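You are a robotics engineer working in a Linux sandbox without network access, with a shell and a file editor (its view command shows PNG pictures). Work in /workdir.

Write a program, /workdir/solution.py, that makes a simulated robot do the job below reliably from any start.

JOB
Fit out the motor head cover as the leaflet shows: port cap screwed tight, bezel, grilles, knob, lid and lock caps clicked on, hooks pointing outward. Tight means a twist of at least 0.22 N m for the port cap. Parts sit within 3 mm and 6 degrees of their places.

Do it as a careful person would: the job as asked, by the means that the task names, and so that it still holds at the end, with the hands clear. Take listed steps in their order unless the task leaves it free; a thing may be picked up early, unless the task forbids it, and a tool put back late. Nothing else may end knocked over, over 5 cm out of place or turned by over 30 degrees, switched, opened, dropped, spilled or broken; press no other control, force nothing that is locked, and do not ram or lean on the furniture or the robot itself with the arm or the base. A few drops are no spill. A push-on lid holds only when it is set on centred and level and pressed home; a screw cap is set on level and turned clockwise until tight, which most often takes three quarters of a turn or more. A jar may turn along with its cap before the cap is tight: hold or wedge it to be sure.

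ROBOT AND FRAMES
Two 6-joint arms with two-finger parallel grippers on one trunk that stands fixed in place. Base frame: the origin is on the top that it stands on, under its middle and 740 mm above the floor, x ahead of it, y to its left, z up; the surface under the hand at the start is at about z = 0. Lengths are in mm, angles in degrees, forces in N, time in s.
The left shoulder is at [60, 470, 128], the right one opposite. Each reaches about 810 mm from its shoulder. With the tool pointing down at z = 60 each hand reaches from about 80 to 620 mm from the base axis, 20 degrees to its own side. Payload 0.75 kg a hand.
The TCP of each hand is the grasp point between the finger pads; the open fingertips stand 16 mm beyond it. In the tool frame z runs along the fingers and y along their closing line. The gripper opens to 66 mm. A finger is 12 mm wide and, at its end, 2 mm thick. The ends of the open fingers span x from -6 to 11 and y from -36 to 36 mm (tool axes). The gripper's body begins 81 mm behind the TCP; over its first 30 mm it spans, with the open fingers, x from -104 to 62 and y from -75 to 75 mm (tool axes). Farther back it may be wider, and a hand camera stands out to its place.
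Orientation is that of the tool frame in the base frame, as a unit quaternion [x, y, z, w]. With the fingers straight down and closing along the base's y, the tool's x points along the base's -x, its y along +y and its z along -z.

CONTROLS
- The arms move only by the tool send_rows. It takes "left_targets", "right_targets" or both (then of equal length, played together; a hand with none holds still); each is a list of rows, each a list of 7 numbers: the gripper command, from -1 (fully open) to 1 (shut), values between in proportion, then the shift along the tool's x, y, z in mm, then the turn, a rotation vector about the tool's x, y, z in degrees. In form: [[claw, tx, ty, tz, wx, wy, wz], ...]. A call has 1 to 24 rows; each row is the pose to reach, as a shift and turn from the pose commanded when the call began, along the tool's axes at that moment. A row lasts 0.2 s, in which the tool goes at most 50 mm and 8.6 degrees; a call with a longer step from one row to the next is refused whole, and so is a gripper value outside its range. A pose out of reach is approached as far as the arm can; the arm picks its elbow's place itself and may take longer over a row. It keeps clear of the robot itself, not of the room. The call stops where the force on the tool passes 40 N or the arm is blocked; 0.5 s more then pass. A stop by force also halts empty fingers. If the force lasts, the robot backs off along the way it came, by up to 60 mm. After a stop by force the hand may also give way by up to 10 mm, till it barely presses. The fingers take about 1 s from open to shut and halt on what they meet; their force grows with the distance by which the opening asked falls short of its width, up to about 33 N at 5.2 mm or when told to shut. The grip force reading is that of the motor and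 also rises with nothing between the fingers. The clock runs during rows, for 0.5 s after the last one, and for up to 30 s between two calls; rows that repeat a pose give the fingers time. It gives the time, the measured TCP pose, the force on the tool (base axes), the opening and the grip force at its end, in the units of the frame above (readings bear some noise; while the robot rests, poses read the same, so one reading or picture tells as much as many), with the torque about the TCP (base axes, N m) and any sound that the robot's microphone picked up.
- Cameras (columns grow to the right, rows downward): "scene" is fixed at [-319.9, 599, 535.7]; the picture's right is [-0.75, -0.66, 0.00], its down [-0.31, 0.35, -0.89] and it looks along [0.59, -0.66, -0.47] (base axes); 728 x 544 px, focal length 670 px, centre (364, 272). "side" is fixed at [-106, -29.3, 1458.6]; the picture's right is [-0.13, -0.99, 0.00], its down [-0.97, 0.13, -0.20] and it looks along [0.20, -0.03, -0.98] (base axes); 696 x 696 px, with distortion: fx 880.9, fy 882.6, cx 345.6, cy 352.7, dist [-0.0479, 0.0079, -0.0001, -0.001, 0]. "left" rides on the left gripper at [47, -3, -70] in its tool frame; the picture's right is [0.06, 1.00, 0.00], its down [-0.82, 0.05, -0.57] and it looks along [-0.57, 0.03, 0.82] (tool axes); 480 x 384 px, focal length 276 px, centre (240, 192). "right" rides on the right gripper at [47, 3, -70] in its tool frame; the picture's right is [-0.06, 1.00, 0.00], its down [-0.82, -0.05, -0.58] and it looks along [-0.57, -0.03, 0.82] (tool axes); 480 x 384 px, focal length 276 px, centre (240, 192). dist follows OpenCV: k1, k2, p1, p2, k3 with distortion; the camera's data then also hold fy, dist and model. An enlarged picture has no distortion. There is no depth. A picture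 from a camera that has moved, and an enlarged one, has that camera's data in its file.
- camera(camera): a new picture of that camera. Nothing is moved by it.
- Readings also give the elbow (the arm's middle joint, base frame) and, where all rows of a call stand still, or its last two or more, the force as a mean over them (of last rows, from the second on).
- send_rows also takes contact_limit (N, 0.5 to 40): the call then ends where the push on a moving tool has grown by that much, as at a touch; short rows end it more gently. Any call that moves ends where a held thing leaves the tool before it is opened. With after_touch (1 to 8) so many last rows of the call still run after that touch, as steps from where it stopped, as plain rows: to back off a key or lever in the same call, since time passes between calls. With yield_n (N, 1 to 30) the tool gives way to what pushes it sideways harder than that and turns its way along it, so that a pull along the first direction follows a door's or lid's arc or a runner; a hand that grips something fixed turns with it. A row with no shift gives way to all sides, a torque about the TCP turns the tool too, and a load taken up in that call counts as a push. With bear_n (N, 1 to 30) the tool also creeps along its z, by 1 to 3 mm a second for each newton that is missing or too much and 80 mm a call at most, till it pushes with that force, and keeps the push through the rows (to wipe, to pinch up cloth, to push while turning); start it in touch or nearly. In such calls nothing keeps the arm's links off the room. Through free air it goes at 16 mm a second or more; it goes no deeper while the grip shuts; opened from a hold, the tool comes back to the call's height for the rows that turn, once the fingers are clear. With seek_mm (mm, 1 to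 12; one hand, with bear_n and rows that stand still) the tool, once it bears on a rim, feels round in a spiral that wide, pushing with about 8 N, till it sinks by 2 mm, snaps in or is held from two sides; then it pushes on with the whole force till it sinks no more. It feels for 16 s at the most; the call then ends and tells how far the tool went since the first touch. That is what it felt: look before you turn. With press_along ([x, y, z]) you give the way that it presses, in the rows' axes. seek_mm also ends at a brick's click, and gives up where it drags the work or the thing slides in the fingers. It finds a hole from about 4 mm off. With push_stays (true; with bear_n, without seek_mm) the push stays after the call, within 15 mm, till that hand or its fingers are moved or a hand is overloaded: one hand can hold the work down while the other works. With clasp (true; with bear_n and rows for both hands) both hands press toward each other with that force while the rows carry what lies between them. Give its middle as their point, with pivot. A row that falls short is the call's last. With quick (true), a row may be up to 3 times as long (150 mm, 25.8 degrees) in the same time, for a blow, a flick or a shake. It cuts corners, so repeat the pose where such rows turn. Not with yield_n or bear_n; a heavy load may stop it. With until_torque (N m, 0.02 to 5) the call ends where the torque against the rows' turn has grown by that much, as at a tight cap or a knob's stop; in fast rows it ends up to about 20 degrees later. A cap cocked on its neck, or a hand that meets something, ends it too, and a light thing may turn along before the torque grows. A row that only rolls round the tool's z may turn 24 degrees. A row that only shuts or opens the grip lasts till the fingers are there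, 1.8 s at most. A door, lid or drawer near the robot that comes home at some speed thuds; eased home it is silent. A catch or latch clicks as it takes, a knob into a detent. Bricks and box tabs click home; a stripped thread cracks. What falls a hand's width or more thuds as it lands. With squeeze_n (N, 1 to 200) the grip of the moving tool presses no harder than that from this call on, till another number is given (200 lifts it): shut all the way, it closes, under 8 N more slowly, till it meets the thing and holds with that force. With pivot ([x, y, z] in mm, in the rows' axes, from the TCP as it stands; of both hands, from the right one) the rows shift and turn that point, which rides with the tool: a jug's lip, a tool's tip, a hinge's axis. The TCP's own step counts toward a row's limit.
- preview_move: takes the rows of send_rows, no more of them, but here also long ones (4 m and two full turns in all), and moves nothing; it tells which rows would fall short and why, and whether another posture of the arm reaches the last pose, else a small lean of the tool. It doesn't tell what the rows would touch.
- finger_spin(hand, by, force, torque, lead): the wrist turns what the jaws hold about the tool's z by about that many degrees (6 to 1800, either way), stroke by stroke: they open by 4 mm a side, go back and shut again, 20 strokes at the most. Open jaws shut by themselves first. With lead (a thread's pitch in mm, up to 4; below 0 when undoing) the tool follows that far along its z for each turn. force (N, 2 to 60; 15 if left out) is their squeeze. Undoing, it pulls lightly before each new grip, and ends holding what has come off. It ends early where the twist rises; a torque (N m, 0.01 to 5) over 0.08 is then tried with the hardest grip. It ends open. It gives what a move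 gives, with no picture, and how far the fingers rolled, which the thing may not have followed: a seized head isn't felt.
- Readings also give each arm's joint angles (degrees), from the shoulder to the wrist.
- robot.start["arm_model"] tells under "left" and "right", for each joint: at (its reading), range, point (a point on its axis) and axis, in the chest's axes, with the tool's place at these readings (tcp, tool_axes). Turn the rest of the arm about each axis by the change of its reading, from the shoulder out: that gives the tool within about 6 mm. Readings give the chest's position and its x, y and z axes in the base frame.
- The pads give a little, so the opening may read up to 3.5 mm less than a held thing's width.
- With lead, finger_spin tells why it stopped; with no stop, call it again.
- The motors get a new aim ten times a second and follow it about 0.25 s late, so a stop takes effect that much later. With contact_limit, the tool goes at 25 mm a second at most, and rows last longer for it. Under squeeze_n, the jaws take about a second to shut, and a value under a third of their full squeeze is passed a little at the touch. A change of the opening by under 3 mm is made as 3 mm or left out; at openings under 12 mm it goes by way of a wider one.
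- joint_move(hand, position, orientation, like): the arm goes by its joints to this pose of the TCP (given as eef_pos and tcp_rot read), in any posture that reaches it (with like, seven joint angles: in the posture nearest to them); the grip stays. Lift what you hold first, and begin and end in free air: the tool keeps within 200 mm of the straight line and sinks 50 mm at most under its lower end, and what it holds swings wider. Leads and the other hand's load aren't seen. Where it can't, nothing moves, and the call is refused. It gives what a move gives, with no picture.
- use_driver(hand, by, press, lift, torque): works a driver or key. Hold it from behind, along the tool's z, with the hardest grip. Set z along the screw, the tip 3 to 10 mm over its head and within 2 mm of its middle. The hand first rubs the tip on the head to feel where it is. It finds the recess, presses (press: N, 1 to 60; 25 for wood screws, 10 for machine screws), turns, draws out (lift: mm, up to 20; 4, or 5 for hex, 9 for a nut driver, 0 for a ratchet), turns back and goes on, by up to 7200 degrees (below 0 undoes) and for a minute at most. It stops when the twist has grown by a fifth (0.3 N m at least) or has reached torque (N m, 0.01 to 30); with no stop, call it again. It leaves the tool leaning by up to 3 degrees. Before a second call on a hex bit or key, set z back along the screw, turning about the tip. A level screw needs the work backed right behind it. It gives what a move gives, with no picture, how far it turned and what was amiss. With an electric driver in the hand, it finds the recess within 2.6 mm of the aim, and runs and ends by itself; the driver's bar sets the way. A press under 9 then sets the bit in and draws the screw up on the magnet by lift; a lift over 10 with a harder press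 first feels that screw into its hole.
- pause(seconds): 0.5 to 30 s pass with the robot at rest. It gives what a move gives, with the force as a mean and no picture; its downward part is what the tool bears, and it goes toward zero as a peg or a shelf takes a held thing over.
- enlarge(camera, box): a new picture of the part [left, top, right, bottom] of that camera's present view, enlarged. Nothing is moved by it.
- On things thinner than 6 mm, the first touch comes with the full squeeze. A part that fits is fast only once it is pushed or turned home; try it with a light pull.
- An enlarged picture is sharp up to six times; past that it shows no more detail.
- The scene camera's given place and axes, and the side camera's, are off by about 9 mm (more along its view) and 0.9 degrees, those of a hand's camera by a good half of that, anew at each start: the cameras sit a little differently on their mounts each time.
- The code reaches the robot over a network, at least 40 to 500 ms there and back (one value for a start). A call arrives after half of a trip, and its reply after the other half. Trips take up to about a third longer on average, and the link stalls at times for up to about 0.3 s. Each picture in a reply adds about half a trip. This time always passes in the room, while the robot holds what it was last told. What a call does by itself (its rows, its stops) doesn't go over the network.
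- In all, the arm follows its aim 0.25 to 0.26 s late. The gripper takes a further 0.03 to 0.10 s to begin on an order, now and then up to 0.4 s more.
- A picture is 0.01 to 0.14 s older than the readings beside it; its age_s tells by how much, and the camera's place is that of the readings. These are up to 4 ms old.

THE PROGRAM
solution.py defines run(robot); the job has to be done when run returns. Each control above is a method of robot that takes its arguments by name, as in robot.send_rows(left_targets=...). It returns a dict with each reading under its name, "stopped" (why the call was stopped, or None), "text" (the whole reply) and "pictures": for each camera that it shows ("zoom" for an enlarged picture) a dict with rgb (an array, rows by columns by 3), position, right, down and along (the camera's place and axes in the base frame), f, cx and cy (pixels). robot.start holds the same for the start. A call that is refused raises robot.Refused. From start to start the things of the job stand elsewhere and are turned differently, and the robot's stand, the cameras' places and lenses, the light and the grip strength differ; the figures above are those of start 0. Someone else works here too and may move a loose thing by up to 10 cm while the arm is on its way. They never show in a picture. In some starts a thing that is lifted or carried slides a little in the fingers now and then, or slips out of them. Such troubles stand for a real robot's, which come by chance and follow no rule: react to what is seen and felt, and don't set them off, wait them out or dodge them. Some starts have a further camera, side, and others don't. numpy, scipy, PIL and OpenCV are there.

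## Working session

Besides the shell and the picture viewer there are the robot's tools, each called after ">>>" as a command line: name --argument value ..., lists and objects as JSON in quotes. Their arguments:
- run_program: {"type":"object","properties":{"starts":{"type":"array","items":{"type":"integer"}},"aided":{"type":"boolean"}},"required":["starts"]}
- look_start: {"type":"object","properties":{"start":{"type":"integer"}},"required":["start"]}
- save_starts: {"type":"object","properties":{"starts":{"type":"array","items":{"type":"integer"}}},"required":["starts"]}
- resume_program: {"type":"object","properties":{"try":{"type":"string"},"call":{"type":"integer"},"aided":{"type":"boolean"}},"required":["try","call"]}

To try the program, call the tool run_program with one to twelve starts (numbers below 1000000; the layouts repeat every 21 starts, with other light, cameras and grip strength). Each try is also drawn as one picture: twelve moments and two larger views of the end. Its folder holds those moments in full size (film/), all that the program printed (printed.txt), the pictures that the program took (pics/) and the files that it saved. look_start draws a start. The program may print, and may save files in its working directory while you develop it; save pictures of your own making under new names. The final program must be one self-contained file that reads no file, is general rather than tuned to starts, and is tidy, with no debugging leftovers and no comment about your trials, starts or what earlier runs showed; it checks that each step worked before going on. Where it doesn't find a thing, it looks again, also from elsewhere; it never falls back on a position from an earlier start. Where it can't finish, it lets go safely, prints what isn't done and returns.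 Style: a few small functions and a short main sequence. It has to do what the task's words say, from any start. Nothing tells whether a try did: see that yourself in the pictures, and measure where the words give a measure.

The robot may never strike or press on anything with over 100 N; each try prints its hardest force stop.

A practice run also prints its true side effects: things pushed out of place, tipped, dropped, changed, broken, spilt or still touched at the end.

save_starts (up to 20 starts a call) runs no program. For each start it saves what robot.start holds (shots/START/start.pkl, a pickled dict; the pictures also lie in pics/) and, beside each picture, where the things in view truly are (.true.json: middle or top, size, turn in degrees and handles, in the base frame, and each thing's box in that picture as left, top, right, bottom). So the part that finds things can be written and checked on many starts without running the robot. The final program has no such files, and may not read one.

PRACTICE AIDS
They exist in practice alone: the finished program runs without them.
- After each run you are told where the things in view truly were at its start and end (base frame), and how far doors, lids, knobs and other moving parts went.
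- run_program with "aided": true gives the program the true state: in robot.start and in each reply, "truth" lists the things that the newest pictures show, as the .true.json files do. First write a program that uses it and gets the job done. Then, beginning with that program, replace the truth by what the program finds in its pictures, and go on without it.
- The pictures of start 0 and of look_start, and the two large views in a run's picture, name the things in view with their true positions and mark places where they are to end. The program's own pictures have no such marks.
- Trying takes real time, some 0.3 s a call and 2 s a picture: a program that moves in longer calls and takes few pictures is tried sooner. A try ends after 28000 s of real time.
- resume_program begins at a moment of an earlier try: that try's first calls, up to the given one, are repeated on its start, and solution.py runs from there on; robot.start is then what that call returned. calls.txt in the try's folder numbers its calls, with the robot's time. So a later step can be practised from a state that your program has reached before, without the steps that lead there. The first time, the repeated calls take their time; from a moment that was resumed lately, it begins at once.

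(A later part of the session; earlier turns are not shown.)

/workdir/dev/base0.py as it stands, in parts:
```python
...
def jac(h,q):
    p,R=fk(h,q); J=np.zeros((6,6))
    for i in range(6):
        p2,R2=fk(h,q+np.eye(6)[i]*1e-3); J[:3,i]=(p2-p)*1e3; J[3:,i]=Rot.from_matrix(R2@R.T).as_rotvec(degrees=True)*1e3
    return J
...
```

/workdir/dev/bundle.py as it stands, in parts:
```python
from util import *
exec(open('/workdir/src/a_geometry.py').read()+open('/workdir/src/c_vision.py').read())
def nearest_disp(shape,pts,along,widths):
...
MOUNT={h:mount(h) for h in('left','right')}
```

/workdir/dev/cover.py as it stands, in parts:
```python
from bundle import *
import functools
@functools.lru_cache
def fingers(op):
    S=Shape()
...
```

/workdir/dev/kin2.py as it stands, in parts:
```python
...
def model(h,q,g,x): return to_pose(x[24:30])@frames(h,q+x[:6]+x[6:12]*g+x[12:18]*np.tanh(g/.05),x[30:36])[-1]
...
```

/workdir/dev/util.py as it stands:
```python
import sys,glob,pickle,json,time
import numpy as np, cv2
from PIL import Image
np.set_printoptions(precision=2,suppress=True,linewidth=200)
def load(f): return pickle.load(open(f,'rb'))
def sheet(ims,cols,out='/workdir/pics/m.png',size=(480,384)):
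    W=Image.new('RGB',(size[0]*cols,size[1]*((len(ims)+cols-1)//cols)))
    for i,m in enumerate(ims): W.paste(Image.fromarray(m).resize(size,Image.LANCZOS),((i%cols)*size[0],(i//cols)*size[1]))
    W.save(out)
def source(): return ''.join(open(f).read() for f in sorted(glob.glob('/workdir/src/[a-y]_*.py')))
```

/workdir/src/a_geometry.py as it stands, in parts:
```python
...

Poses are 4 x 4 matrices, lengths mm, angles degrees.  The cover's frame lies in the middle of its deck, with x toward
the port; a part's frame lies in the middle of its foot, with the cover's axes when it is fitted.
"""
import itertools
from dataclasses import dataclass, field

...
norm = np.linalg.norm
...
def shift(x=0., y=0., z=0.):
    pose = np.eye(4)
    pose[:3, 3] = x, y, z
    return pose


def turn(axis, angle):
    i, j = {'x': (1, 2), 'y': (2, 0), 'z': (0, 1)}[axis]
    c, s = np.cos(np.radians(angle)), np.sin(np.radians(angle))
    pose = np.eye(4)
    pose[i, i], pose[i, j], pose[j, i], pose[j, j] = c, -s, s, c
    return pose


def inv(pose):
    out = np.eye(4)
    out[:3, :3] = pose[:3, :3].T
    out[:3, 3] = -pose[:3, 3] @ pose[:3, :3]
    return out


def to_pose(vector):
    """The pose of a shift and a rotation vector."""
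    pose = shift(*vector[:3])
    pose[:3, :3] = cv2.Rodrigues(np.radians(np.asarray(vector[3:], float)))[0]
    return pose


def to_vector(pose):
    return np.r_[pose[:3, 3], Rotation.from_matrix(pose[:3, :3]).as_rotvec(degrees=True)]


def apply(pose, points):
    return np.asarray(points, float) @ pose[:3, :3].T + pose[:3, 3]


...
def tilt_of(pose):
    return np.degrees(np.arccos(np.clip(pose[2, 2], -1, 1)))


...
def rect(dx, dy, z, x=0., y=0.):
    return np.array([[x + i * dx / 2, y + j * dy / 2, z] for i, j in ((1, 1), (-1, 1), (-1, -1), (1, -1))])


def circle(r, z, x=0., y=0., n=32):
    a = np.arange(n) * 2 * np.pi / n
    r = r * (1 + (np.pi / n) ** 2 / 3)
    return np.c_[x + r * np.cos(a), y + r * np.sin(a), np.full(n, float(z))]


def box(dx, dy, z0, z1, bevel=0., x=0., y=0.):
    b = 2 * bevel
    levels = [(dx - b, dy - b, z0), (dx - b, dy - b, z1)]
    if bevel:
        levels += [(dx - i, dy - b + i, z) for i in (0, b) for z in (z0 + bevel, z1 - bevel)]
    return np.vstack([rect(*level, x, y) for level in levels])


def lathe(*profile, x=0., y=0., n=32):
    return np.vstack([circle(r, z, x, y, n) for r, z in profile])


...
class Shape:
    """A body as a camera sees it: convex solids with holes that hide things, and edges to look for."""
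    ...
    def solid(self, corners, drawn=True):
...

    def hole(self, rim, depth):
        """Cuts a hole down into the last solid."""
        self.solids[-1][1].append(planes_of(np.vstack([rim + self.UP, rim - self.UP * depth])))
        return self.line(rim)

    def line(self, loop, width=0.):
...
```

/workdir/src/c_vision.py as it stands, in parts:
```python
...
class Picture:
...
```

```bash
cd /workdir/dev && cat > jid.py <<'E'
from util import *
import base0
np.set_printoptions(precision=2,suppress=True,linewidth=200)
for s in(0,5):
    q0,log=load(f'../runs/008_start{s}/jid.pkl'); J=base0.jac('right',q0); print(q0)
    for tag in('step','dith','dith2','ramp','zero','tiny','tiny2'):
        E=np.array([l[2]-l[1][-1] for l in log if l[0]==tag]); print(tag,E.mean(0),E.std(0),'xyz',(E@J.T).std(0))
    E=np.array([l[2]-l[1][-1] for l in log]); W=np.array([np.r_[l[3],l[4]] for l in log])
    Jr=J*np.r_[[57.3e-3]*3,[1]*3][:,None]
    tau=W@Jr
    for j in range(6):
        c=np.polyfit(E[:,j],tau[:,j],1); print(j,c,np.std(tau[:,j]-np.polyval(c,E[:,j])),tau[:,j].std())
    for l in log:
        if l[0]=='stair': print(l[1][-1][0].round(2),l[2],np.array(l[3]),l[5])
E
python3 jid.py
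```

```text
[ 61.31   8.67  93.37   5.3   63.81 -20.44]
step [-0.05  0.87  0.48 -0.09  0.19 -0.02] [0.33 0.57 0.58 0.2  0.32 0.28] xyz [2.66 2.26 4.99 0.67 0.42 0.46]
dith [ 0.02  1.03  0.55 -0.16  0.28  0.09] [0.12 0.16 0.22 0.11 0.2  0.16] xyz [0.98 1.02 1.13 0.18 0.15 0.08]
dith2 [-0.03  1.01  0.25 -0.18  0.21 -0.06] [0.1  0.24 0.17 0.12 0.19 0.21] xyz [0.64 0.53 1.96 0.19 0.14 0.14]
ramp [-0.04  0.95  0.43 -0.13  0.13 -0.02] [0.34 0.43 0.35 0.21 0.24 0.36] xyz [2.5  1.99 3.82 0.51 0.32 0.43]
zero [-0.12  0.97  0.59 -0.12  0.07 -0.1 ] [0.31 0.44 0.36 0.23 0.22 0.4 ] xyz [1.91 1.8  3.69 0.56 0.27 0.44]
tiny [-0.11  0.96  0.59 -0.12  0.06 -0.09] [0.3  0.43 0.33 0.21 0.22 0.41] xyz [1.84 1.71 3.53 0.53 0.26 0.45]
tiny2 [-0.08  1.    0.54 -0.15  0.13 -0.04] [0.25 0.39 0.22 0.19 0.15 0.32] xyz [1.62 1.51 3.39 0.5  0.23 0.36]
0 [0.56 0.02] 0.21186776204905722 0.26949896724328887
1 [ 0.92 -0.67] 0.5301240399144621 0.6677093848414137
2 [ 1.77 -0.75] 0.8776964171424273 1.1121053802379781
3 [ 0.09 -0.02] 0.13156079555772235 0.13255059331659746
4 [ 0.47 -0.11] 0.6234113622359396 0.6334395006342485
5 [ 0.1  -0.01] 0.04641946062803668 0.0541803013186518
0.0 [ 0.27  0.56  0.94 -0.3   0.15  0.53] [-1.6 -1.9 -0.5] 215.3
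0.12 [ 0.24  0.72  0.78 -0.2   0.37  0.39] [-2.7 -5.5 -0.7] 216.2
0.24 [ 0.21  0.69  0.83 -0.13  0.2   0.41] [-2.6 -3.7  0. ] 217.0
0.36 [ 0.2   0.87  0.9  -0.06  0.43  0.37] [-0.4 -2.8  0.3] 217.8
0.48 [0.23 0.84 0.85 0.43 0.44 0.41] [ 0.2 -0.4  0.5] 218.6
0.6 [0.25 0.9  0.84 0.45 0.51 0.49] [ 0.1 -0.4  2.2] 219.4
0.72 [0.4  1.18 0.96 0.52 0.67 0.77] [ 0.3 -0.5  0.8] 220.3
0.84 [0.44 1.3  1.14 0.86 0.86 0.69] [-1.6 -1.6  0.4] 221.2
0.96 [0.44 1.42 1.11 0.95 0.98 0.66] [0.9 0.7 2.3] 222.0
1.08 [0.62 1.63 1.32 0.9  1.16 1.02] [ 0.  -2.2  0.1] 222.8
1.2 [0.7  1.82 1.15 1.02 1.46 0.98] [-0.9 -1.5  1.6] 223.6
1.32 [0.85 1.94 1.23 1.18 1.67 1.08] [-0.2 -1.4  1.2] 224.4
1.44 [1.11 1.99 1.55 1.24 1.49 1.2 ] [1.1 0.2 1.8] 225.2
1.56 [1.11 2.06 1.74 1.46 1.76 1.29] [-0.2 -2.   1.1] 226.1
1.68 [1.41 2.08 1.92 1.3  1.57 1.62] [1.3 0.7 1.6] 227.0
1.56 [1.37 2.18 1.87 1.33 1.9  1.58] [-1.2 -3.7  0.1] 227.8
1.44 [1.34 2.16 1.91 1.36 1.61 1.52] [0.  0.2 0.1] 228.6
1.32 [1.36 2.16 1.9  1.24 1.66 1.59] [-0.9 -0.4 -0.4] 229.4
1.2 [1.35 2.13 1.93 1.04 1.49 1.64] [-1.2 -3.  -1.8] 230.3
1.08 [1.36 2.16 1.56 1.06 1.58 1.5 ] [-2.5 -2.7 -2.2] 231.1
0.96 [1.36 2.09 1.64 0.87 1.41 1.39] [-1.  -1.8 -1.5] 231.9
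0.84 [1.11 2.04 1.6  0.91 1.18 0.96] [-0.2  1.1 -2.4] 232.7
0.72 [1.04 2.1  1.43 0.61 1.17 0.84] [-1.9 -1.  -2.7] 233.6
0.6 [1.04 2.03 1.42 0.52 1.03 0.87] [-1.2 -0.6 -2.9] 234.4
0.48 [0.86 1.88 1.28 0.53 0.62 0.52] [ 1.3  3.3 -1.9] 235.2
0.36 [0.72 1.81 1.13 0.49 0.73 0.5 ] [-1.  -0.1 -2.9] 236.0
0.24 [ 0.65  1.81  0.76 -0.06  0.71  0.37] [ 0.7  2.5 -1. ] 236.8
0.12 [0.39 1.66 0.75 0.   0.61 0.35] [-1.2  1.3 -3.2] 237.6
0.0 [ 0.34  1.35  0.64 -0.12  0.36  0.11] [ 1.4  4.1 -2.6] 238.4
0.12 [ 0.33  1.36  0.62 -0.11  0.38  0.1 ] [ 1.4  4.  -0.4] 239.3
0.24 [0.32 1.23 0.78 0.07 0.15 0.18] [2.2 5.7 0.6] 240.1
0.36 [0.27 1.34 0.64 0.18 0.5  0.27] [ 0.4  1.3 -0.8] 240.9
0.48 [ 0.37  1.36  0.59 -0.03  0.7   0.45] [1.9 2.8 1. ] 241.7
0.6 [0.32 1.31 0.81 0.72 0.76 0.47] [1.9 3.3 0.2] 242.6
0.72 [0.35 1.4  0.81 0.68 0.92 0.52] [2.6 2.3 1.1] 243.4
0.84 [0.3  1.38 1.2  0.84 0.88 0.4 ] [2.5 2.2 1.4] 244.2
0.96 [0.4  1.34 1.32 0.85 0.89 0.65] [2.5 2.2 0.8] 245.0
1.08 [0.56 1.33 1.43 1.02 1.31 0.92] [-0.4 -2.3  0.9] 245.8
1.2 [0.73 1.32 1.45 0.99 1.29 1.1 ] [ 0.  -0.6  1.8] 246.7
1.32 [0.84 1.65 1.35 1.18 1.58 1.23] [ 0.1 -1.3  1.3] 247.5
1.44 [0.9  1.87 1.36 1.39 1.88 1.3 ] [ 0.2 -1.5  1.2] 248.3
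1.56 [1.16 1.89 1.52 1.43 1.79 1.3 ] [1.6 0.8 3. ] 249.2
1.68 [1.18 1.88 1.61 1.59 2.12 1.35] [ 1.2 -1.2  0.9] 250.0
[ 61.31   8.67  93.37   5.3   63.81 -20.44]
step [-0.07  1.    0.35 -0.06  0.24 -0.08] [0.21 0.54 0.48 0.23 0.23 0.39] xyz [1.81 2.07 5.25 0.71 0.43 0.4 ]
dith [-0.05  1.08  0.42 -0.07  0.37 -0.05] [0.1  0.17 0.24 0.1  0.22 0.12] xyz [1.02 0.88 1.85 0.26 0.18 0.08]
dith2 [-0.16  1.04  0.54 -0.11  0.06 -0.17] [0.09 0.24 0.22 0.12 0.29 0.15] xyz [0.85 0.94 1.42 0.23 0.11 0.07]
ramp [-0.01  1.01  0.38 -0.1   0.24 -0.01] [0.26 0.44 0.4  0.2  0.24 0.31] xyz [2.05 1.85 4.12 0.57 0.37 0.37]
zero [-0.04  1.04  0.41 -0.15  0.22 -0.03] [0.22 0.39 0.33 0.17 0.21 0.26] xyz [1.35 1.74 3.73 0.57 0.28 0.32]
tiny [-0.04  1.02  0.43 -0.13  0.17 -0.05] [0.23 0.4  0.33 0.18 0.24 0.25] xyz [1.28 1.6  3.55 0.55 0.29 0.31]
tiny2 [-0.04  1.02  0.44 -0.1   0.17 -0.04] [0.2  0.39 0.28 0.18 0.22 0.25] xyz [1.02 1.44 3.33 0.52 0.26 0.28]
0 [0.55 0.01] 0.22385340941125534 0.2552563001539818
1 [ 1.18 -0.97] 0.5733026622826375 0.7778151552928626
2 [ 2.57 -0.86] 0.9411421213551345 1.33409415842484
3 [ 0.06 -0.02] 0.11287944506253776 0.11343065908194638
4 [ 0.96 -0.22] 0.6784322645777006 0.7229179466414883
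5 [ 0.13 -0.  ] 0.04552182624628947 0.05940474022793469
0.0 [ 0.33  0.69  0.6  -0.3   0.1   0.59] [-2.7 -2.4  0.2] 253.4
0.12 [ 0.2   0.67  0.65 -0.05 -0.11  0.29] [ 0.2 -1.5  0.4] 254.5
0.24 [ 0.21  0.89  0.54 -0.08  0.41  0.31] [-1.  -1.   0.6] 255.7
0.36 [0.22 0.87 0.72 0.15 0.16 0.32] [1.5 2.9 2.4] 256.8
0.48 [0.26 0.86 0.79 0.23 0.32 0.33] [1.1 1.  2.6] 257.8
0.6 [0.32 0.88 0.94 0.57 0.38 0.44] [1.3 0.6 2.6] 258.9
0.72 [0.55 1.1  0.98 0.48 0.62 0.61] [ 0.5 -0.7  2.1] 260.0
0.84 [0.55 1.08 1.12 0.53 0.61 0.59] [1.  0.8 2.1] 261.1
0.96 [0.62 1.34 1.16 0.7  1.09 0.69] [-0.7  0.2  2. ] 262.2
1.08 [0.73 1.34 1.46 0.74 0.88 0.68] [1.6 1.4 2.3] 263.3
1.2 [0.73 1.43 1.57 1.23 1.25 0.67] [ 1.  -1.2  3.2] 264.4
1.32 [0.94 1.51 1.55 1.13 1.32 0.84] [1.4 1.1 2.3] 265.4
1.44 [1.1  1.91 1.71 1.35 1.64 0.99] [-0.1 -1.4  1.1] 266.6
1.56 [1.25 1.97 1.79 1.37 1.6  1.12] [0.8 1.3 2.5] 267.7
1.68 [1.55 1.93 1.88 1.34 1.59 1.75] [ 0.8 -0.2  1.5] 268.8
1.56 [1.53 2.   1.83 1.41 2.05 1.73] [-0.8 -2.9 -0.3] 269.9
1.44 [1.52 2.02 1.87 1.44 1.74 1.69] [0.6 2.5 1.9] 271.0
1.32 [1.53 1.98 1.96 1.15 1.3  1.78] [0.7 0.6 1.2] 272.1
1.2 [1.45 2.   1.87 1.13 1.63 1.73] [-2.8 -4.5 -2. ] 273.2
1.08 [1.31 2.07 1.77 1.1  1.55 1.69] [-1.3 -0.9 -0.7] 274.3
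0.96 [1.25 1.96 1.72 1.01 1.44 1.16] [-2.6 -3.1 -2.6] 275.4
0.84 [1.18 1.97 1.38 0.76 1.49 1.12] [-1.  -1.4 -1.6] 276.8
0.72 [1.03 1.94 1.4  0.7  1.3  0.98] [-0.9 -0.2 -1.7] 277.8
0.6 [0.74 1.97 1.29 0.69 0.95 0.68] [-1.2 -0.5 -2.1] 279.0
0.48 [0.7  2.   1.2  0.42 0.62 0.65] [ 1.1  2.  -1.6] 280.1
0.36 [0.45 1.97 0.94 0.41 0.83 0.42] [-1.4 -1.3 -2.5] 281.2
0.24 [0.45 1.93 0.89 0.16 0.63 0.51] [ 0.3  1.4 -2.4] 282.2
0.12 [ 0.38  1.9   0.69 -0.04  0.69  0.51] [-0.7  1.2 -3.4] 283.3
0.0 [ 0.36  1.6   0.59 -0.15  0.15  0.44] [ 0.6  2.5 -1.4] 284.5
0.12 [ 0.31  1.64  0.49 -0.1   0.32  0.39] [ 0.8  1.4 -2.2] 285.5
0.24 [0.35 1.63 0.48 0.07 0.78 0.31] [-1.6 -2.3 -2.2] 286.6
0.36 [0.35 1.58 0.52 0.07 0.79 0.3 ] [-0.7 -1.2 -1.9] 287.7
0.48 [0.32 1.6  0.49 0.15 0.63 0.34] [2.7 5.5 0.3] 288.7
0.6 [0.33 1.56 0.53 0.27 0.97 0.32] [2.4 1.7 0.9] 289.9
0.72 [0.55 1.6  0.52 0.39 0.98 0.49] [2.2 3.1 1.6] 291.0
0.84 [0.59 1.55 0.6  0.5  1.27 0.59] [1.  0.3 1.2] 292.2
0.96 [0.66 1.6  0.64 0.81 1.67 0.64] [ 0.8 -0.1  1.4] 293.3
1.08 [0.77 1.57 0.81 0.94 1.48 0.46] [1.4 1.4 2.3] 294.4
1.2 [0.9  1.63 0.96 0.89 1.6  1.09] [1.3 2.  2. ] 295.5
1.32 [0.9  1.6  1.17 1.37 1.62 1.08] [0.7 0.5 1.5] 296.5
1.44 [1.09 1.76 1.27 1.29 1.85 1.3 ] [0.8 0.1 1.2] 297.6
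1.56 [1.17 1.79 1.47 1.38 1.84 1.24] [1.2 1.2 2.6] 298.7
1.68 [1.23 2.16 1.48 1.58 2.6  1.33] [-1.5 -2.2  0.2] 299.8
```

```bash
cd /workdir/dev
python3 -c "
from bundle import *
s=load('../shots/3/start.pkl')
for k,v in s.items():
    if k not in('pictures','arm_model','text'): print(k,repr(v))
print({k:repr(v) for k,v in s['pictures']['left'].items() if k!='rgb'})
np.set_printoptions(precision=6)
print(s['pictures']['left']['position'],s['pictures']['left']['right'])
for h in MOUNT:
  V=[]
  for i in range(40):
    d=load(f'../shots/{i}/start.pkl'); p=Picture(d['pictures'][h]); T=shift(*d[h+'_eef_pos']); T[:3,:3]=Rotation.from_quat(d[h+'_tcp_rot']).as_matrix(); V.append(np.r_[to_vector(inv(T)@p.pose),p.f,p.centre])
  print(np.mean(V,0),np.std(V,0))
ims=[load(f'../shots/{i}/start.pkl')['pictures']['side']['rgb'] for i in range(1,13)]
sheet(ims,4,size=(400,400))
"
```

```text
stopped None
t 0.0
left_eef_pos [382.6, 371.5, 273.3]
left_tcp_rot [0.0, 1.0, 0.003, -0.01]
left_ft_force [0.4, 0.3, -0.4]
left_moment [0.0, -0.04, 0.0]
left_opening 66.0
left_finger_force 0.2
left_joint angles [17.0, -2.9, 0.0, 84.8, 0.0, 99.3, 17.0]
left_elbow [102.0, 457.0, 430.8]
right_eef_pos [349.5, -41.7, 231.1]
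right_tcp_rot [-0.004, 1.0, -0.01, -0.007]
right_ft_force [0.7, 0.1, 1.2]
right_moment [-0.07, -0.04, 0.03]
right_opening 66.0
right_finger_force 0.0
right_joint angles [55.9, 43.5, 0.0, 21.6, 0.1, 116.3, 55.4]
right_elbow [200.0, -263.2, 305.2]
chest position [0.1, -0.1, 128.1]
chest axes [[1.0, 0.0, 0.0], [0.0, 1.0, 0.0], [0.0, 0.0, 1.0]]
{'position': 'array([337.3, 368. , 344.2])', 'right': 'array([-0.06,  1.  ,  0.01])', 'down': 'array([0.83, 0.05, 0.56])', 'along': 'array([ 0.56,  0.04, -0.83])', 'f': '276.2', 'cx': '240.0', 'cy': '192.0', 'age_s': '0.023'}
[337.3 368.  344.2] [-0.06    0.9982  0.0082]
[ 47.381306  -2.791262 -70.203094 -28.071563 -26.46496   83.606089 276.2      239.5      191.5     ] [0.312123 0.28409  0.148935 0.076687 0.064783 0.067103 0.       0.       0.      ]
[ 47.3447     2.828475 -70.407138 -26.885337 -28.533534  90.232908 276.2      239.5      191.5     ] [0.458274 0.395478 0.172495 0.087191 0.075716 0.07283  0.       0.       0.      ]
```

View /workdir/pics/m.png

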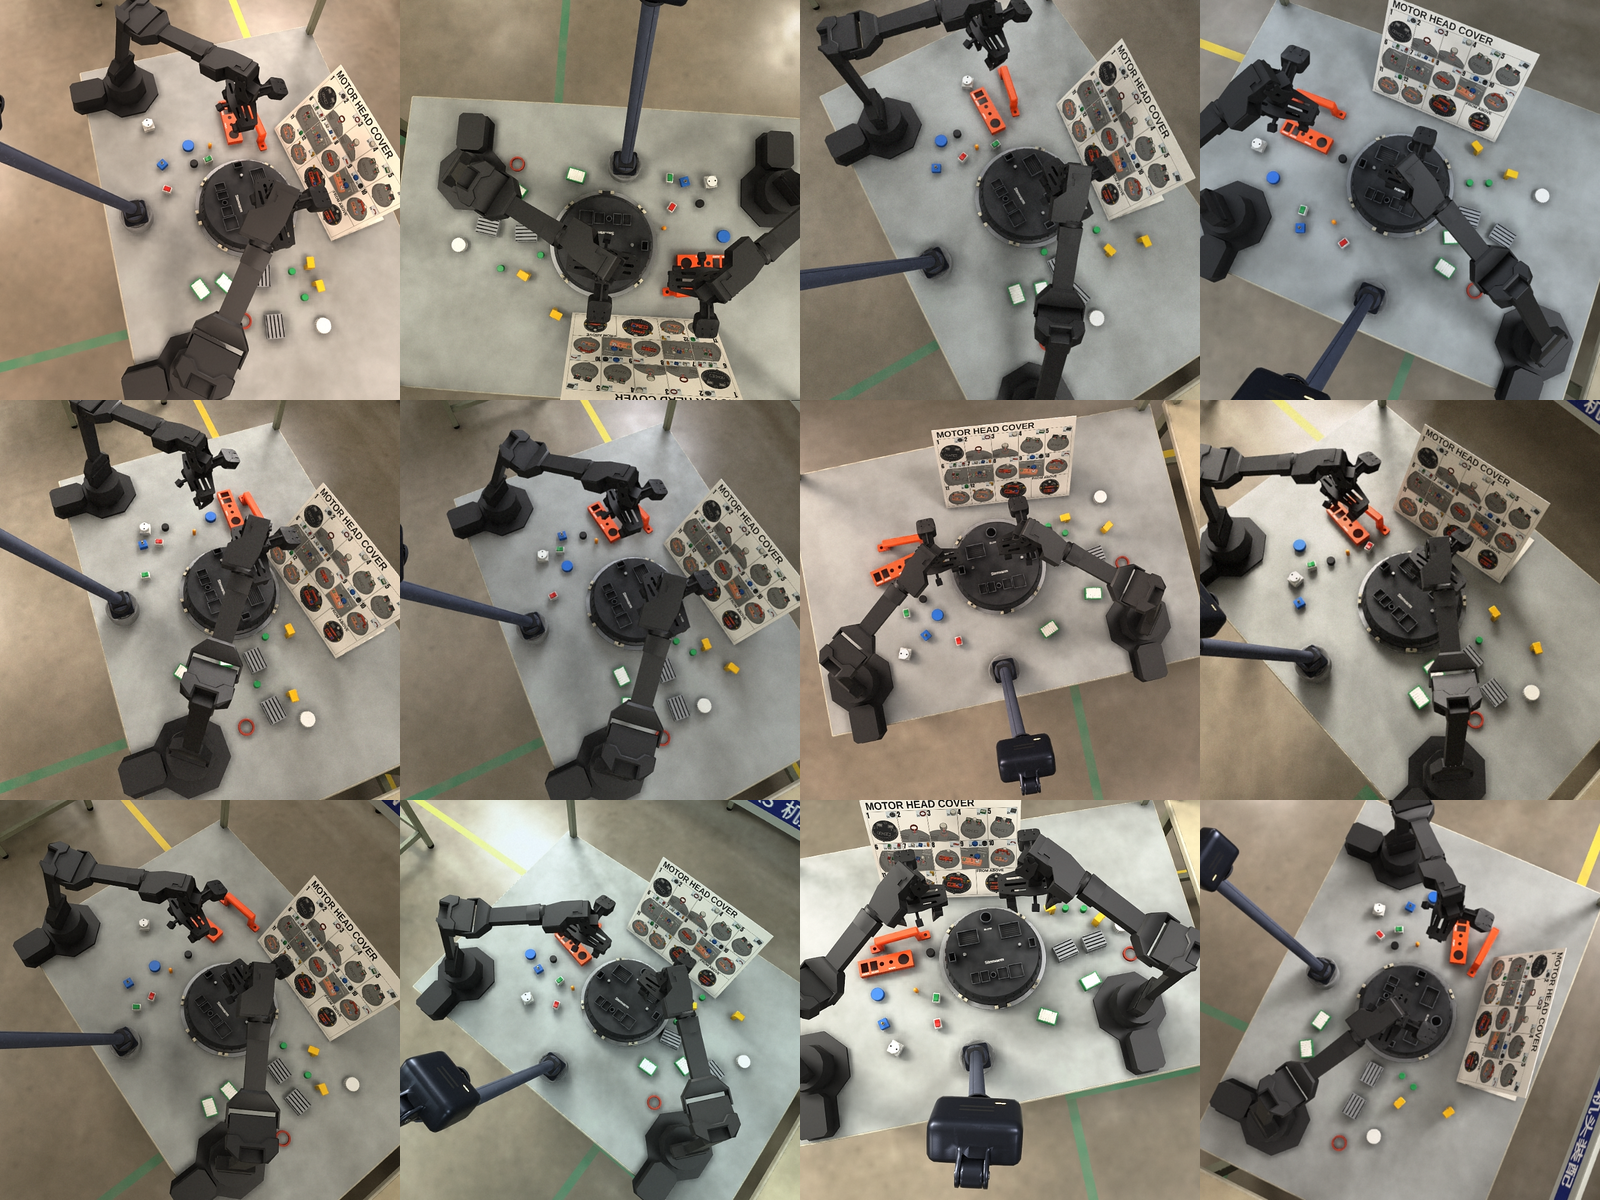

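```bash
cd /workdir && cat > src/b_models.py <<'E'


# ---------------------------------------------------------------- the hand, the cover and the parts

def peg(radius, z0, z1, bevel, **where):
    return lathe((radius, z0), (radius, z1 - bevel), (radius - bevel, z1), **where)


@functools.lru_cache
def fingers(opening):
    tip, root, carriage = rect(10.1, .55, 16, 3.85, .28), rect(35.8, 15.3, -30, .8, 11.85), rect(56, 18.5, -47, 3, 14.8)
    shape = Shape()
    for side in (1, -1):
        shape.solid((np.vstack([tip, root]) + [0, opening / 2, 0]) * [1, side, 1])
        shape.solid((np.vstack([root, carriage, carriage - [0, 0, 12]]) + [0, opening / 2, 0]) * [1, side, 1], False)
    shape.edges = shape.edges[(shape.edges[:, [2, 5]] > 0).any(1)]
    shape.edges[:, 12] = 1
    return shape


def cover_shape():
    shape = Shape().line(circle(134.3, DECK, n=96))
    sockets = [(30.8, 22.8, 9.4, ROW, 63), (30.8, 22.8, 9.4, ROW, 35), (30.8, 28.8, 9.4, ROW, -17),
               (38.8, 38.8, 9.4, ROW, -55)]
    for side in (1, -1):
        sockets += [(42.55, 58.5, 10.4, 52, 62 * side), (25.1, 17.4, 16.4, 0, 117 * side)]
        shape.solid(lathe((5, DECK), (5, DECK + 18), y=80 * side), False)
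        shape.solid(lathe((5, DECK + 18), (3.8, DECK + 19.5), y=80 * side))
    for dx, dy, height, x, y in sockets:
        shape.solid(box(dx + 2, dy + 2, DECK, DECK + height - .5, 0, x, y), False)
        shape.hole(rect(dx - 2, dy - 2, DECK + height, x, y), height + 1, False)
        shape.line(rect(dx, dy, DECK + height - .4, x, y), 2.)
    for radius, wall, height, x, y in (7.43, 2., 9.4, ROW, 11), (15.4, 2.5, 20.3, 100, 0):
        shape.solid(lathe((radius + wall / 2, DECK), (radius + wall / 2, DECK + height - .5), x=x, y=y, n=16), False)
        shape.line(circle(radius, DECK + height - .2, x, y), wall)
    return shape


DECK, ROW = 55., -72.
COVER = cover_shape()
E
python3 - <<'E'
import re
s=open('/workdir/src/a_geometry.py').read()
s=s.replace('import itertools\n','import functools\nimport itertools\n')
s=s.replace('''    def hole(self, rim, depth):''','''    def hole(self, rim, depth, drawn=True):''').replace("        return self.line(rim)\n","        return self.line(rim) if drawn else self\n")
s=s.replace('''Poses are 4 x 4 matrices, lengths mm, angles degrees.  The cover's frame lies in the middle of its deck, with x toward
the port; a part's frame lies in the middle of its foot, with the cover's axes when it is fitted.''','''Poses are 4 x 4 matrices, lengths mm, angles degrees.  The world's frame lies on the bench under the middle of the
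cover, with x toward the port; a part's frame lies in the middle of its foot, with the world's axes when it is fitted.''')
open('/workdir/src/a_geometry.py','w').write(s)
E
cat > src/d_arm.py <<'E'


# ---------------------------------------------------------------- the arms

DOWN = np.diag([-1., 1., -1., 1.])
TIP = np.array([3.85, 0., 16.])                         # between the fingers' ends, in the tool's frame
LIMITS = np.array([[-165, -95, 22, -150, 12, -168], [165, 66, 170, 150, 122, 168]])
STIFFNESS = np.array([750, 4600, 4000, 175, 650, 175])  # N mm for each degree that a joint is off its aim
PLAY = np.array([.36, .5, .25, .12, .15, .25])          # how far friction keeps a joint behind its aim
MOUNTS = {'left': to_pose([47.38, -2.8, -70.3, -28.07, -26.46, 83.61]),
          'right': to_pose([47.38, 2.8, -70.3, -26.89, -28.53, 90.23])}


class Trouble(Exception):
    """Something did not go as planned."""


def links(q):
    """The frames of the joints in the shoulder's frame; the last is the tool's."""
    return list(itertools.accumulate((
        turn('z', q[0]), turn('y', q[1]), shift(60, 0, 300) @ turn('y', q[2]), turn('z', q[3]),
        shift(z=300) @ turn('y', q[4]), turn('z', q[5]) @ shift(z=199.75)), np.matmul))


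def solve_joints(tool):
    """The joint angles, elbow up, for a pose in the shoulder's frame; a straight elbow where it is too far."""
    wrist, upper, crook = apply(tool, [0, 0, -199.75]), np.hypot(300, 60), np.arctan2(60, 300)
    bend = np.arccos(np.clip((wrist @ wrist - upper ** 2 - 300 ** 2) / (600 * upper), -1, 1))
    pitch = np.arctan2(np.hypot(*wrist[:2]), wrist[2]) - np.arctan2(300 * np.sin(bend), upper + 300 * np.cos(bend))
    q = np.degrees([np.arctan2(wrist[1], wrist[0]), pitch - crook, bend + crook])
    rest = turn('y', -q[1] - q[2]) @ turn('z', -q[0]) @ tool
    spins = np.degrees([np.arctan2(rest[1, 2], rest[0, 2]), np.arctan2(rest[2, 1], -rest[2, 0])])
    return np.array([*q, spins[0], tilt_of(rest), spins[1]])


def give(q, force, point, joints=6):
    """How far the joints yield to a force at a point, both in the shoulder's frame."""
    frames = np.array(links(q))
    torques = (np.cross(point - frames[:, :3, 3], force) * frames[range(6), :3, (2, 1, 1, 2, 1, 2)]).sum(1)
    return torques * (np.arange(6) < joints) / STIFFNESS


def sag(q):
    frames = links(q)
    weights = (1, [20, 0, 200], 12.), (2, [0, 0, 170], 4.), (5, [-8, 0, -110], 6.)
    return sum(give(q, [0, 0, -weight], apply(frames[k], spot), k + 1) for k, spot, weight in weights)


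def pointing(tip, heading, lean=0., roll=0.):
    """The tool's pose with the fingers' ends at tip, its camera looking toward the heading, the wrist leaning back."""
    return shift(*tip) @ turn('z', heading) @ turn('y', -lean) @ turn('x', roll) @ DOWN @ shift(*-TIP)


class Arm:
    def __init__(self, robot, hand):
        self.robot, self.hand, self.side = robot, hand, 1 if hand == 'left' else -1
        self.shoulder = shift(60, 470 * self.side, 128)
        self.model = Calibration(self.shoulder, MOUNTS[hand])
        self.claw, self.trim = -1., np.zeros(6)
        self.read(robot.start)
        self.aim = self.q

    def read(self, reply):
        pose = shift(*reply[self.hand + '_eef_pos'])
        pose[:3, :3] = Rotation.from_quat(reply[self.hand + '_tcp_rot']).as_matrix()
        self.q = solve_joints(inv(self.shoulder) @ pose)
        self.opening, self.reply = reply[self.hand + '_opening'], reply

    @property
    def tool(self):
        return self.model.tool(self.q)

    def joints(self, pose):
        return solve_joints(inv(self.model.base) @ pose) - self.model.offsets

    def reaches(self, pose):
        q = self.joints(pose)
        return (q > LIMITS[0]).all() and (q < LIMITS[1]).all()

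    def bearing(self, point):
        way = point[:2] - self.model.base[:2, 3]
        return np.degrees(np.arctan2(way[1], way[0]))

    def reset(self, q):
        """Moves by the joints, after which the commanded pose is known exactly."""
        pose = self.shoulder @ links(q)[-1]
        self.read(self.robot.joint_move(hand=self.hand, position=pose[:3, 3].tolist(),
                                        orientation=Rotation.from_matrix(pose[:3, :3]).as_quat().tolist()))
        self.aim = q

    def send(self, aims, **options):
        """Plays joint aims, one a row, with rows put between those that lie too far apart."""
        steps = []
        for before, after in zip([self.aim, *aims], aims):
            step = to_vector(inv(links(before)[-1]) @ links(after)[-1])
            count = int(max(norm(step[:3]) / 44, norm(step[3:]) / 7.6)) + 1
            steps += list(np.linspace(before, after, count + 1)[1:])
        for first in range(0, len(steps), 24):
            batch, back = steps[first:first + 24], inv(links(self.aim)[-1])
            rows = [[self.claw, *to_vector(back @ links(q)[-1]).round(4).tolist()] for q in batch]
            self.read(self.robot.send_rows(**{self.hand + '_targets': rows}, **options))
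            self.aim = batch[-1]
            if self.reply['stopped'] or 'out of reach' in self.reply['text']:
                self.aim = self.q
                raise Trouble(self.reply['stopped'] or 'a move fell short')

    def aims_along(self, path):
        """The aims that make the joints follow a path in spite of their weight and friction."""
        moves = np.diff([self.q, *path], axis=0)
        return [q - sag(q) + self.trim + PLAY * np.tanh(move / .15) for q, move in zip(path, moves)]

    def line(self, start, end, step=12.):
        """The joints along a straight line."""
        way = to_vector(inv(start) @ end)
        count = int(max(norm(way[:3]) / step, norm(way[3:]) / 5)) + 1
        return [self.joints(start @ to_pose(way * (k + 1) / count)) for k in range(count)]

    def swing(self, start, end):
        """The joints along an even turn of all of them, eased at both ends."""
        first, last = self.joints(start), self.joints(end)
        poses = [links(q)[-1] for q in np.linspace(first, last, 6)]
        steps = np.array([to_vector(inv(a) @ b) for a, b in zip(poses, poses[1:])])
        count = int(5 * max(norm(steps[:, :3], axis=1).max() / 40, norm(steps[:, 3:], axis=1).max() / 7)) + 2
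        pace = np.r_[.5, np.ones(count - 2), .5]
        return list(first + np.outer(np.cumsum(pace) / pace.sum(), last - first))

    def follow(self, path, **options):
        self.send(self.aims_along(path), **options)

    def settle(self, pose, size=1.):
        """Shakes the friction out of the joints about a pose, and learns from where they come to rest."""
        q = self.joints(pose)
        shake = size * np.array([.7, 1., .5, .3, .3, .5])
        self.send([q - sag(q) + self.trim + shake * k for k in (1.1, -.95, .8, -.7, .6, -.5, .4, 0)])
        self.trim = (self.trim + .5 * (q - self.q)).clip(-1, 1)

    def set_opening(self, opening):
        self.claw = float(np.clip(1 - opening / 33, -1, 1))

    def grip(self, opening, **options):
        self.set_opening(opening)
        self.send([self.aim], **options)

    def look(self, window=None):
        if window is None:
            reply = self.robot.camera(camera=self.hand)
        else:
            reply = self.robot.enlarge(camera=self.hand, box=[int(edge) for edge in window])
        picture = Picture(next(iter(reply['pictures'].values())))
        picture.q = self.q = solve_joints(inv(self.shoulder) @ picture.pose @ inv(MOUNTS[self.hand]))
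        picture.pose, picture.opening = self.model.camera(self.q), round(self.opening, 1)
        picture.fingers = (fingers(picture.opening), inv(self.model.mount), 1.)
        return picture


class Calibration:
    """Where an arm's tool and camera truly are: the shoulder's pose, the joints' offsets and the camera's mount."""

    def __init__(self, base, mount, mount_doubt=np.zeros((6, 6))):
        self.first, self.sights, self.values, self.spread = (base, mount, mount_doubt), [], np.zeros(17), np.eye(17)
        self.base, self.offsets, self.mount = self.unpack(self.values)

    def unpack(self, values):
        base, mount, mount_doubt = self.first
        return (base @ to_pose(values[:6] * [25, 25, 3, .6, .6, 6]), np.r_[0, 2.5 * values[6:11]],
                mount @ to_pose(mount_doubt @ values[11:]))

    def tool(self, q):
        return self.base @ links(q + self.offsets)[-1]

    def camera(self, q, values=None):
        base, offsets, mount = self.unpack(self.values if values is None else values)
        return base @ links(q + offsets)[-1] @ mount

    def slopes(self, q):
        """How the world seems to move, seen from a posture, with each value."""
        camera = self.camera(q)
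        return np.array([to_vector(camera @ inv(self.camera(q, self.values + step))) for step in np.eye(17) * 1e-3]).T * 1e3

    def doubt(self, q):
        slopes = self.slopes(q)
        return np.linalg.cholesky(slopes @ self.spread @ slopes.T + np.diag([.5, .5, .5, .03, .03, .03]))

    def learn(self, q, found):
        """Takes in a fit of the cover."""
        floor = doubt([.15] * 3 + [.07] * 3, self.tool(q))
        self.sights.append((q, found.pose, np.linalg.inv(np.linalg.cholesky(found.spread + floor @ floor.T))))
        for _ in range(3 if len(self.sights) < 6 else 1):
            information, push = np.eye(17), -self.values
            for q, seen, whiten in self.sights:
                gap, slopes = whiten @ to_vector(self.camera(q) @ seen), whiten @ self.slopes(q)
                weight = 1 if len(self.sights) < 10 else 1 / max(1, norm(gap) / 4)
                information, push = information + weight * slopes.T @ slopes, push + weight * gap @ slopes
            self.spread = np.linalg.inv(information)
            self.values = self.values + self.spread @ push
        self.base, self.offsets, self.mount = self.unpack(self.values)
E
cat > dev/build.py <<'E'
import sys,glob
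src=''.join(open(f).read() for f in sorted(glob.glob('/workdir/src/[a-z]_*.py')))
for f in sys.argv[1:]: src+='\n\n'+open('/workdir/dev/'+f+'.py').read()
compile(src,'solution.py','exec'); open('/workdir/solution.py','w').write(src)
E
cat > dev/x1.py <<'E'
import pickle
def run(robot):
    out=[]
    arms=[Arm(robot,h) for h in('left','right')]
    def shot(a,tag):
        r=robot.camera(camera=a.hand); out.append((tag,a.hand,a.opening,r['pictures'][a.hand],a.q))
        if len(out)==1: print({k:v for k,v in r.items() if k!='pictures'})
    def polar(a,az,r,z,lean,yaw=0):
        return a.shoulder@turn('z',-a.side*az)@pointing([r,0,z-128],yaw,lean)
    for a in arms:
        a.reset(a.joints(shift(z=20)@a.tool))
        p=polar(a,5,270,200,-25); print(a.joints(p))
        a.follow(a.swing(a.tool,p))
        for op in(66,30,6):
            if op<66: a.grip(op)
            shot(a,'fin')
    for a in arms:
        a.set_opening(66)
        for az,r,z,lean in((60,330,260,-5),(45,380,260,0)):
            p=polar(a,az,r,z,lean); print(a.joints(p)); a.follow(a.swing(a.tool,p)); shot(a,'cov')
        for az,r,z,lean in((85,290,230,-20),(85,160,220,-15),(40,160,220,-15),(-10,160,220,-15),(30,330,230,-20),(0,330,230,-20)):
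            p=polar(a,az,r,z,lean); print(a.joints(p)); a.follow(a.swing(a.tool,p)); shot(a,'sur')
    pickle.dump(out,open('out.pkl','wb'))
E
python3 dev/build.py x1
```

```text
(no output)
```

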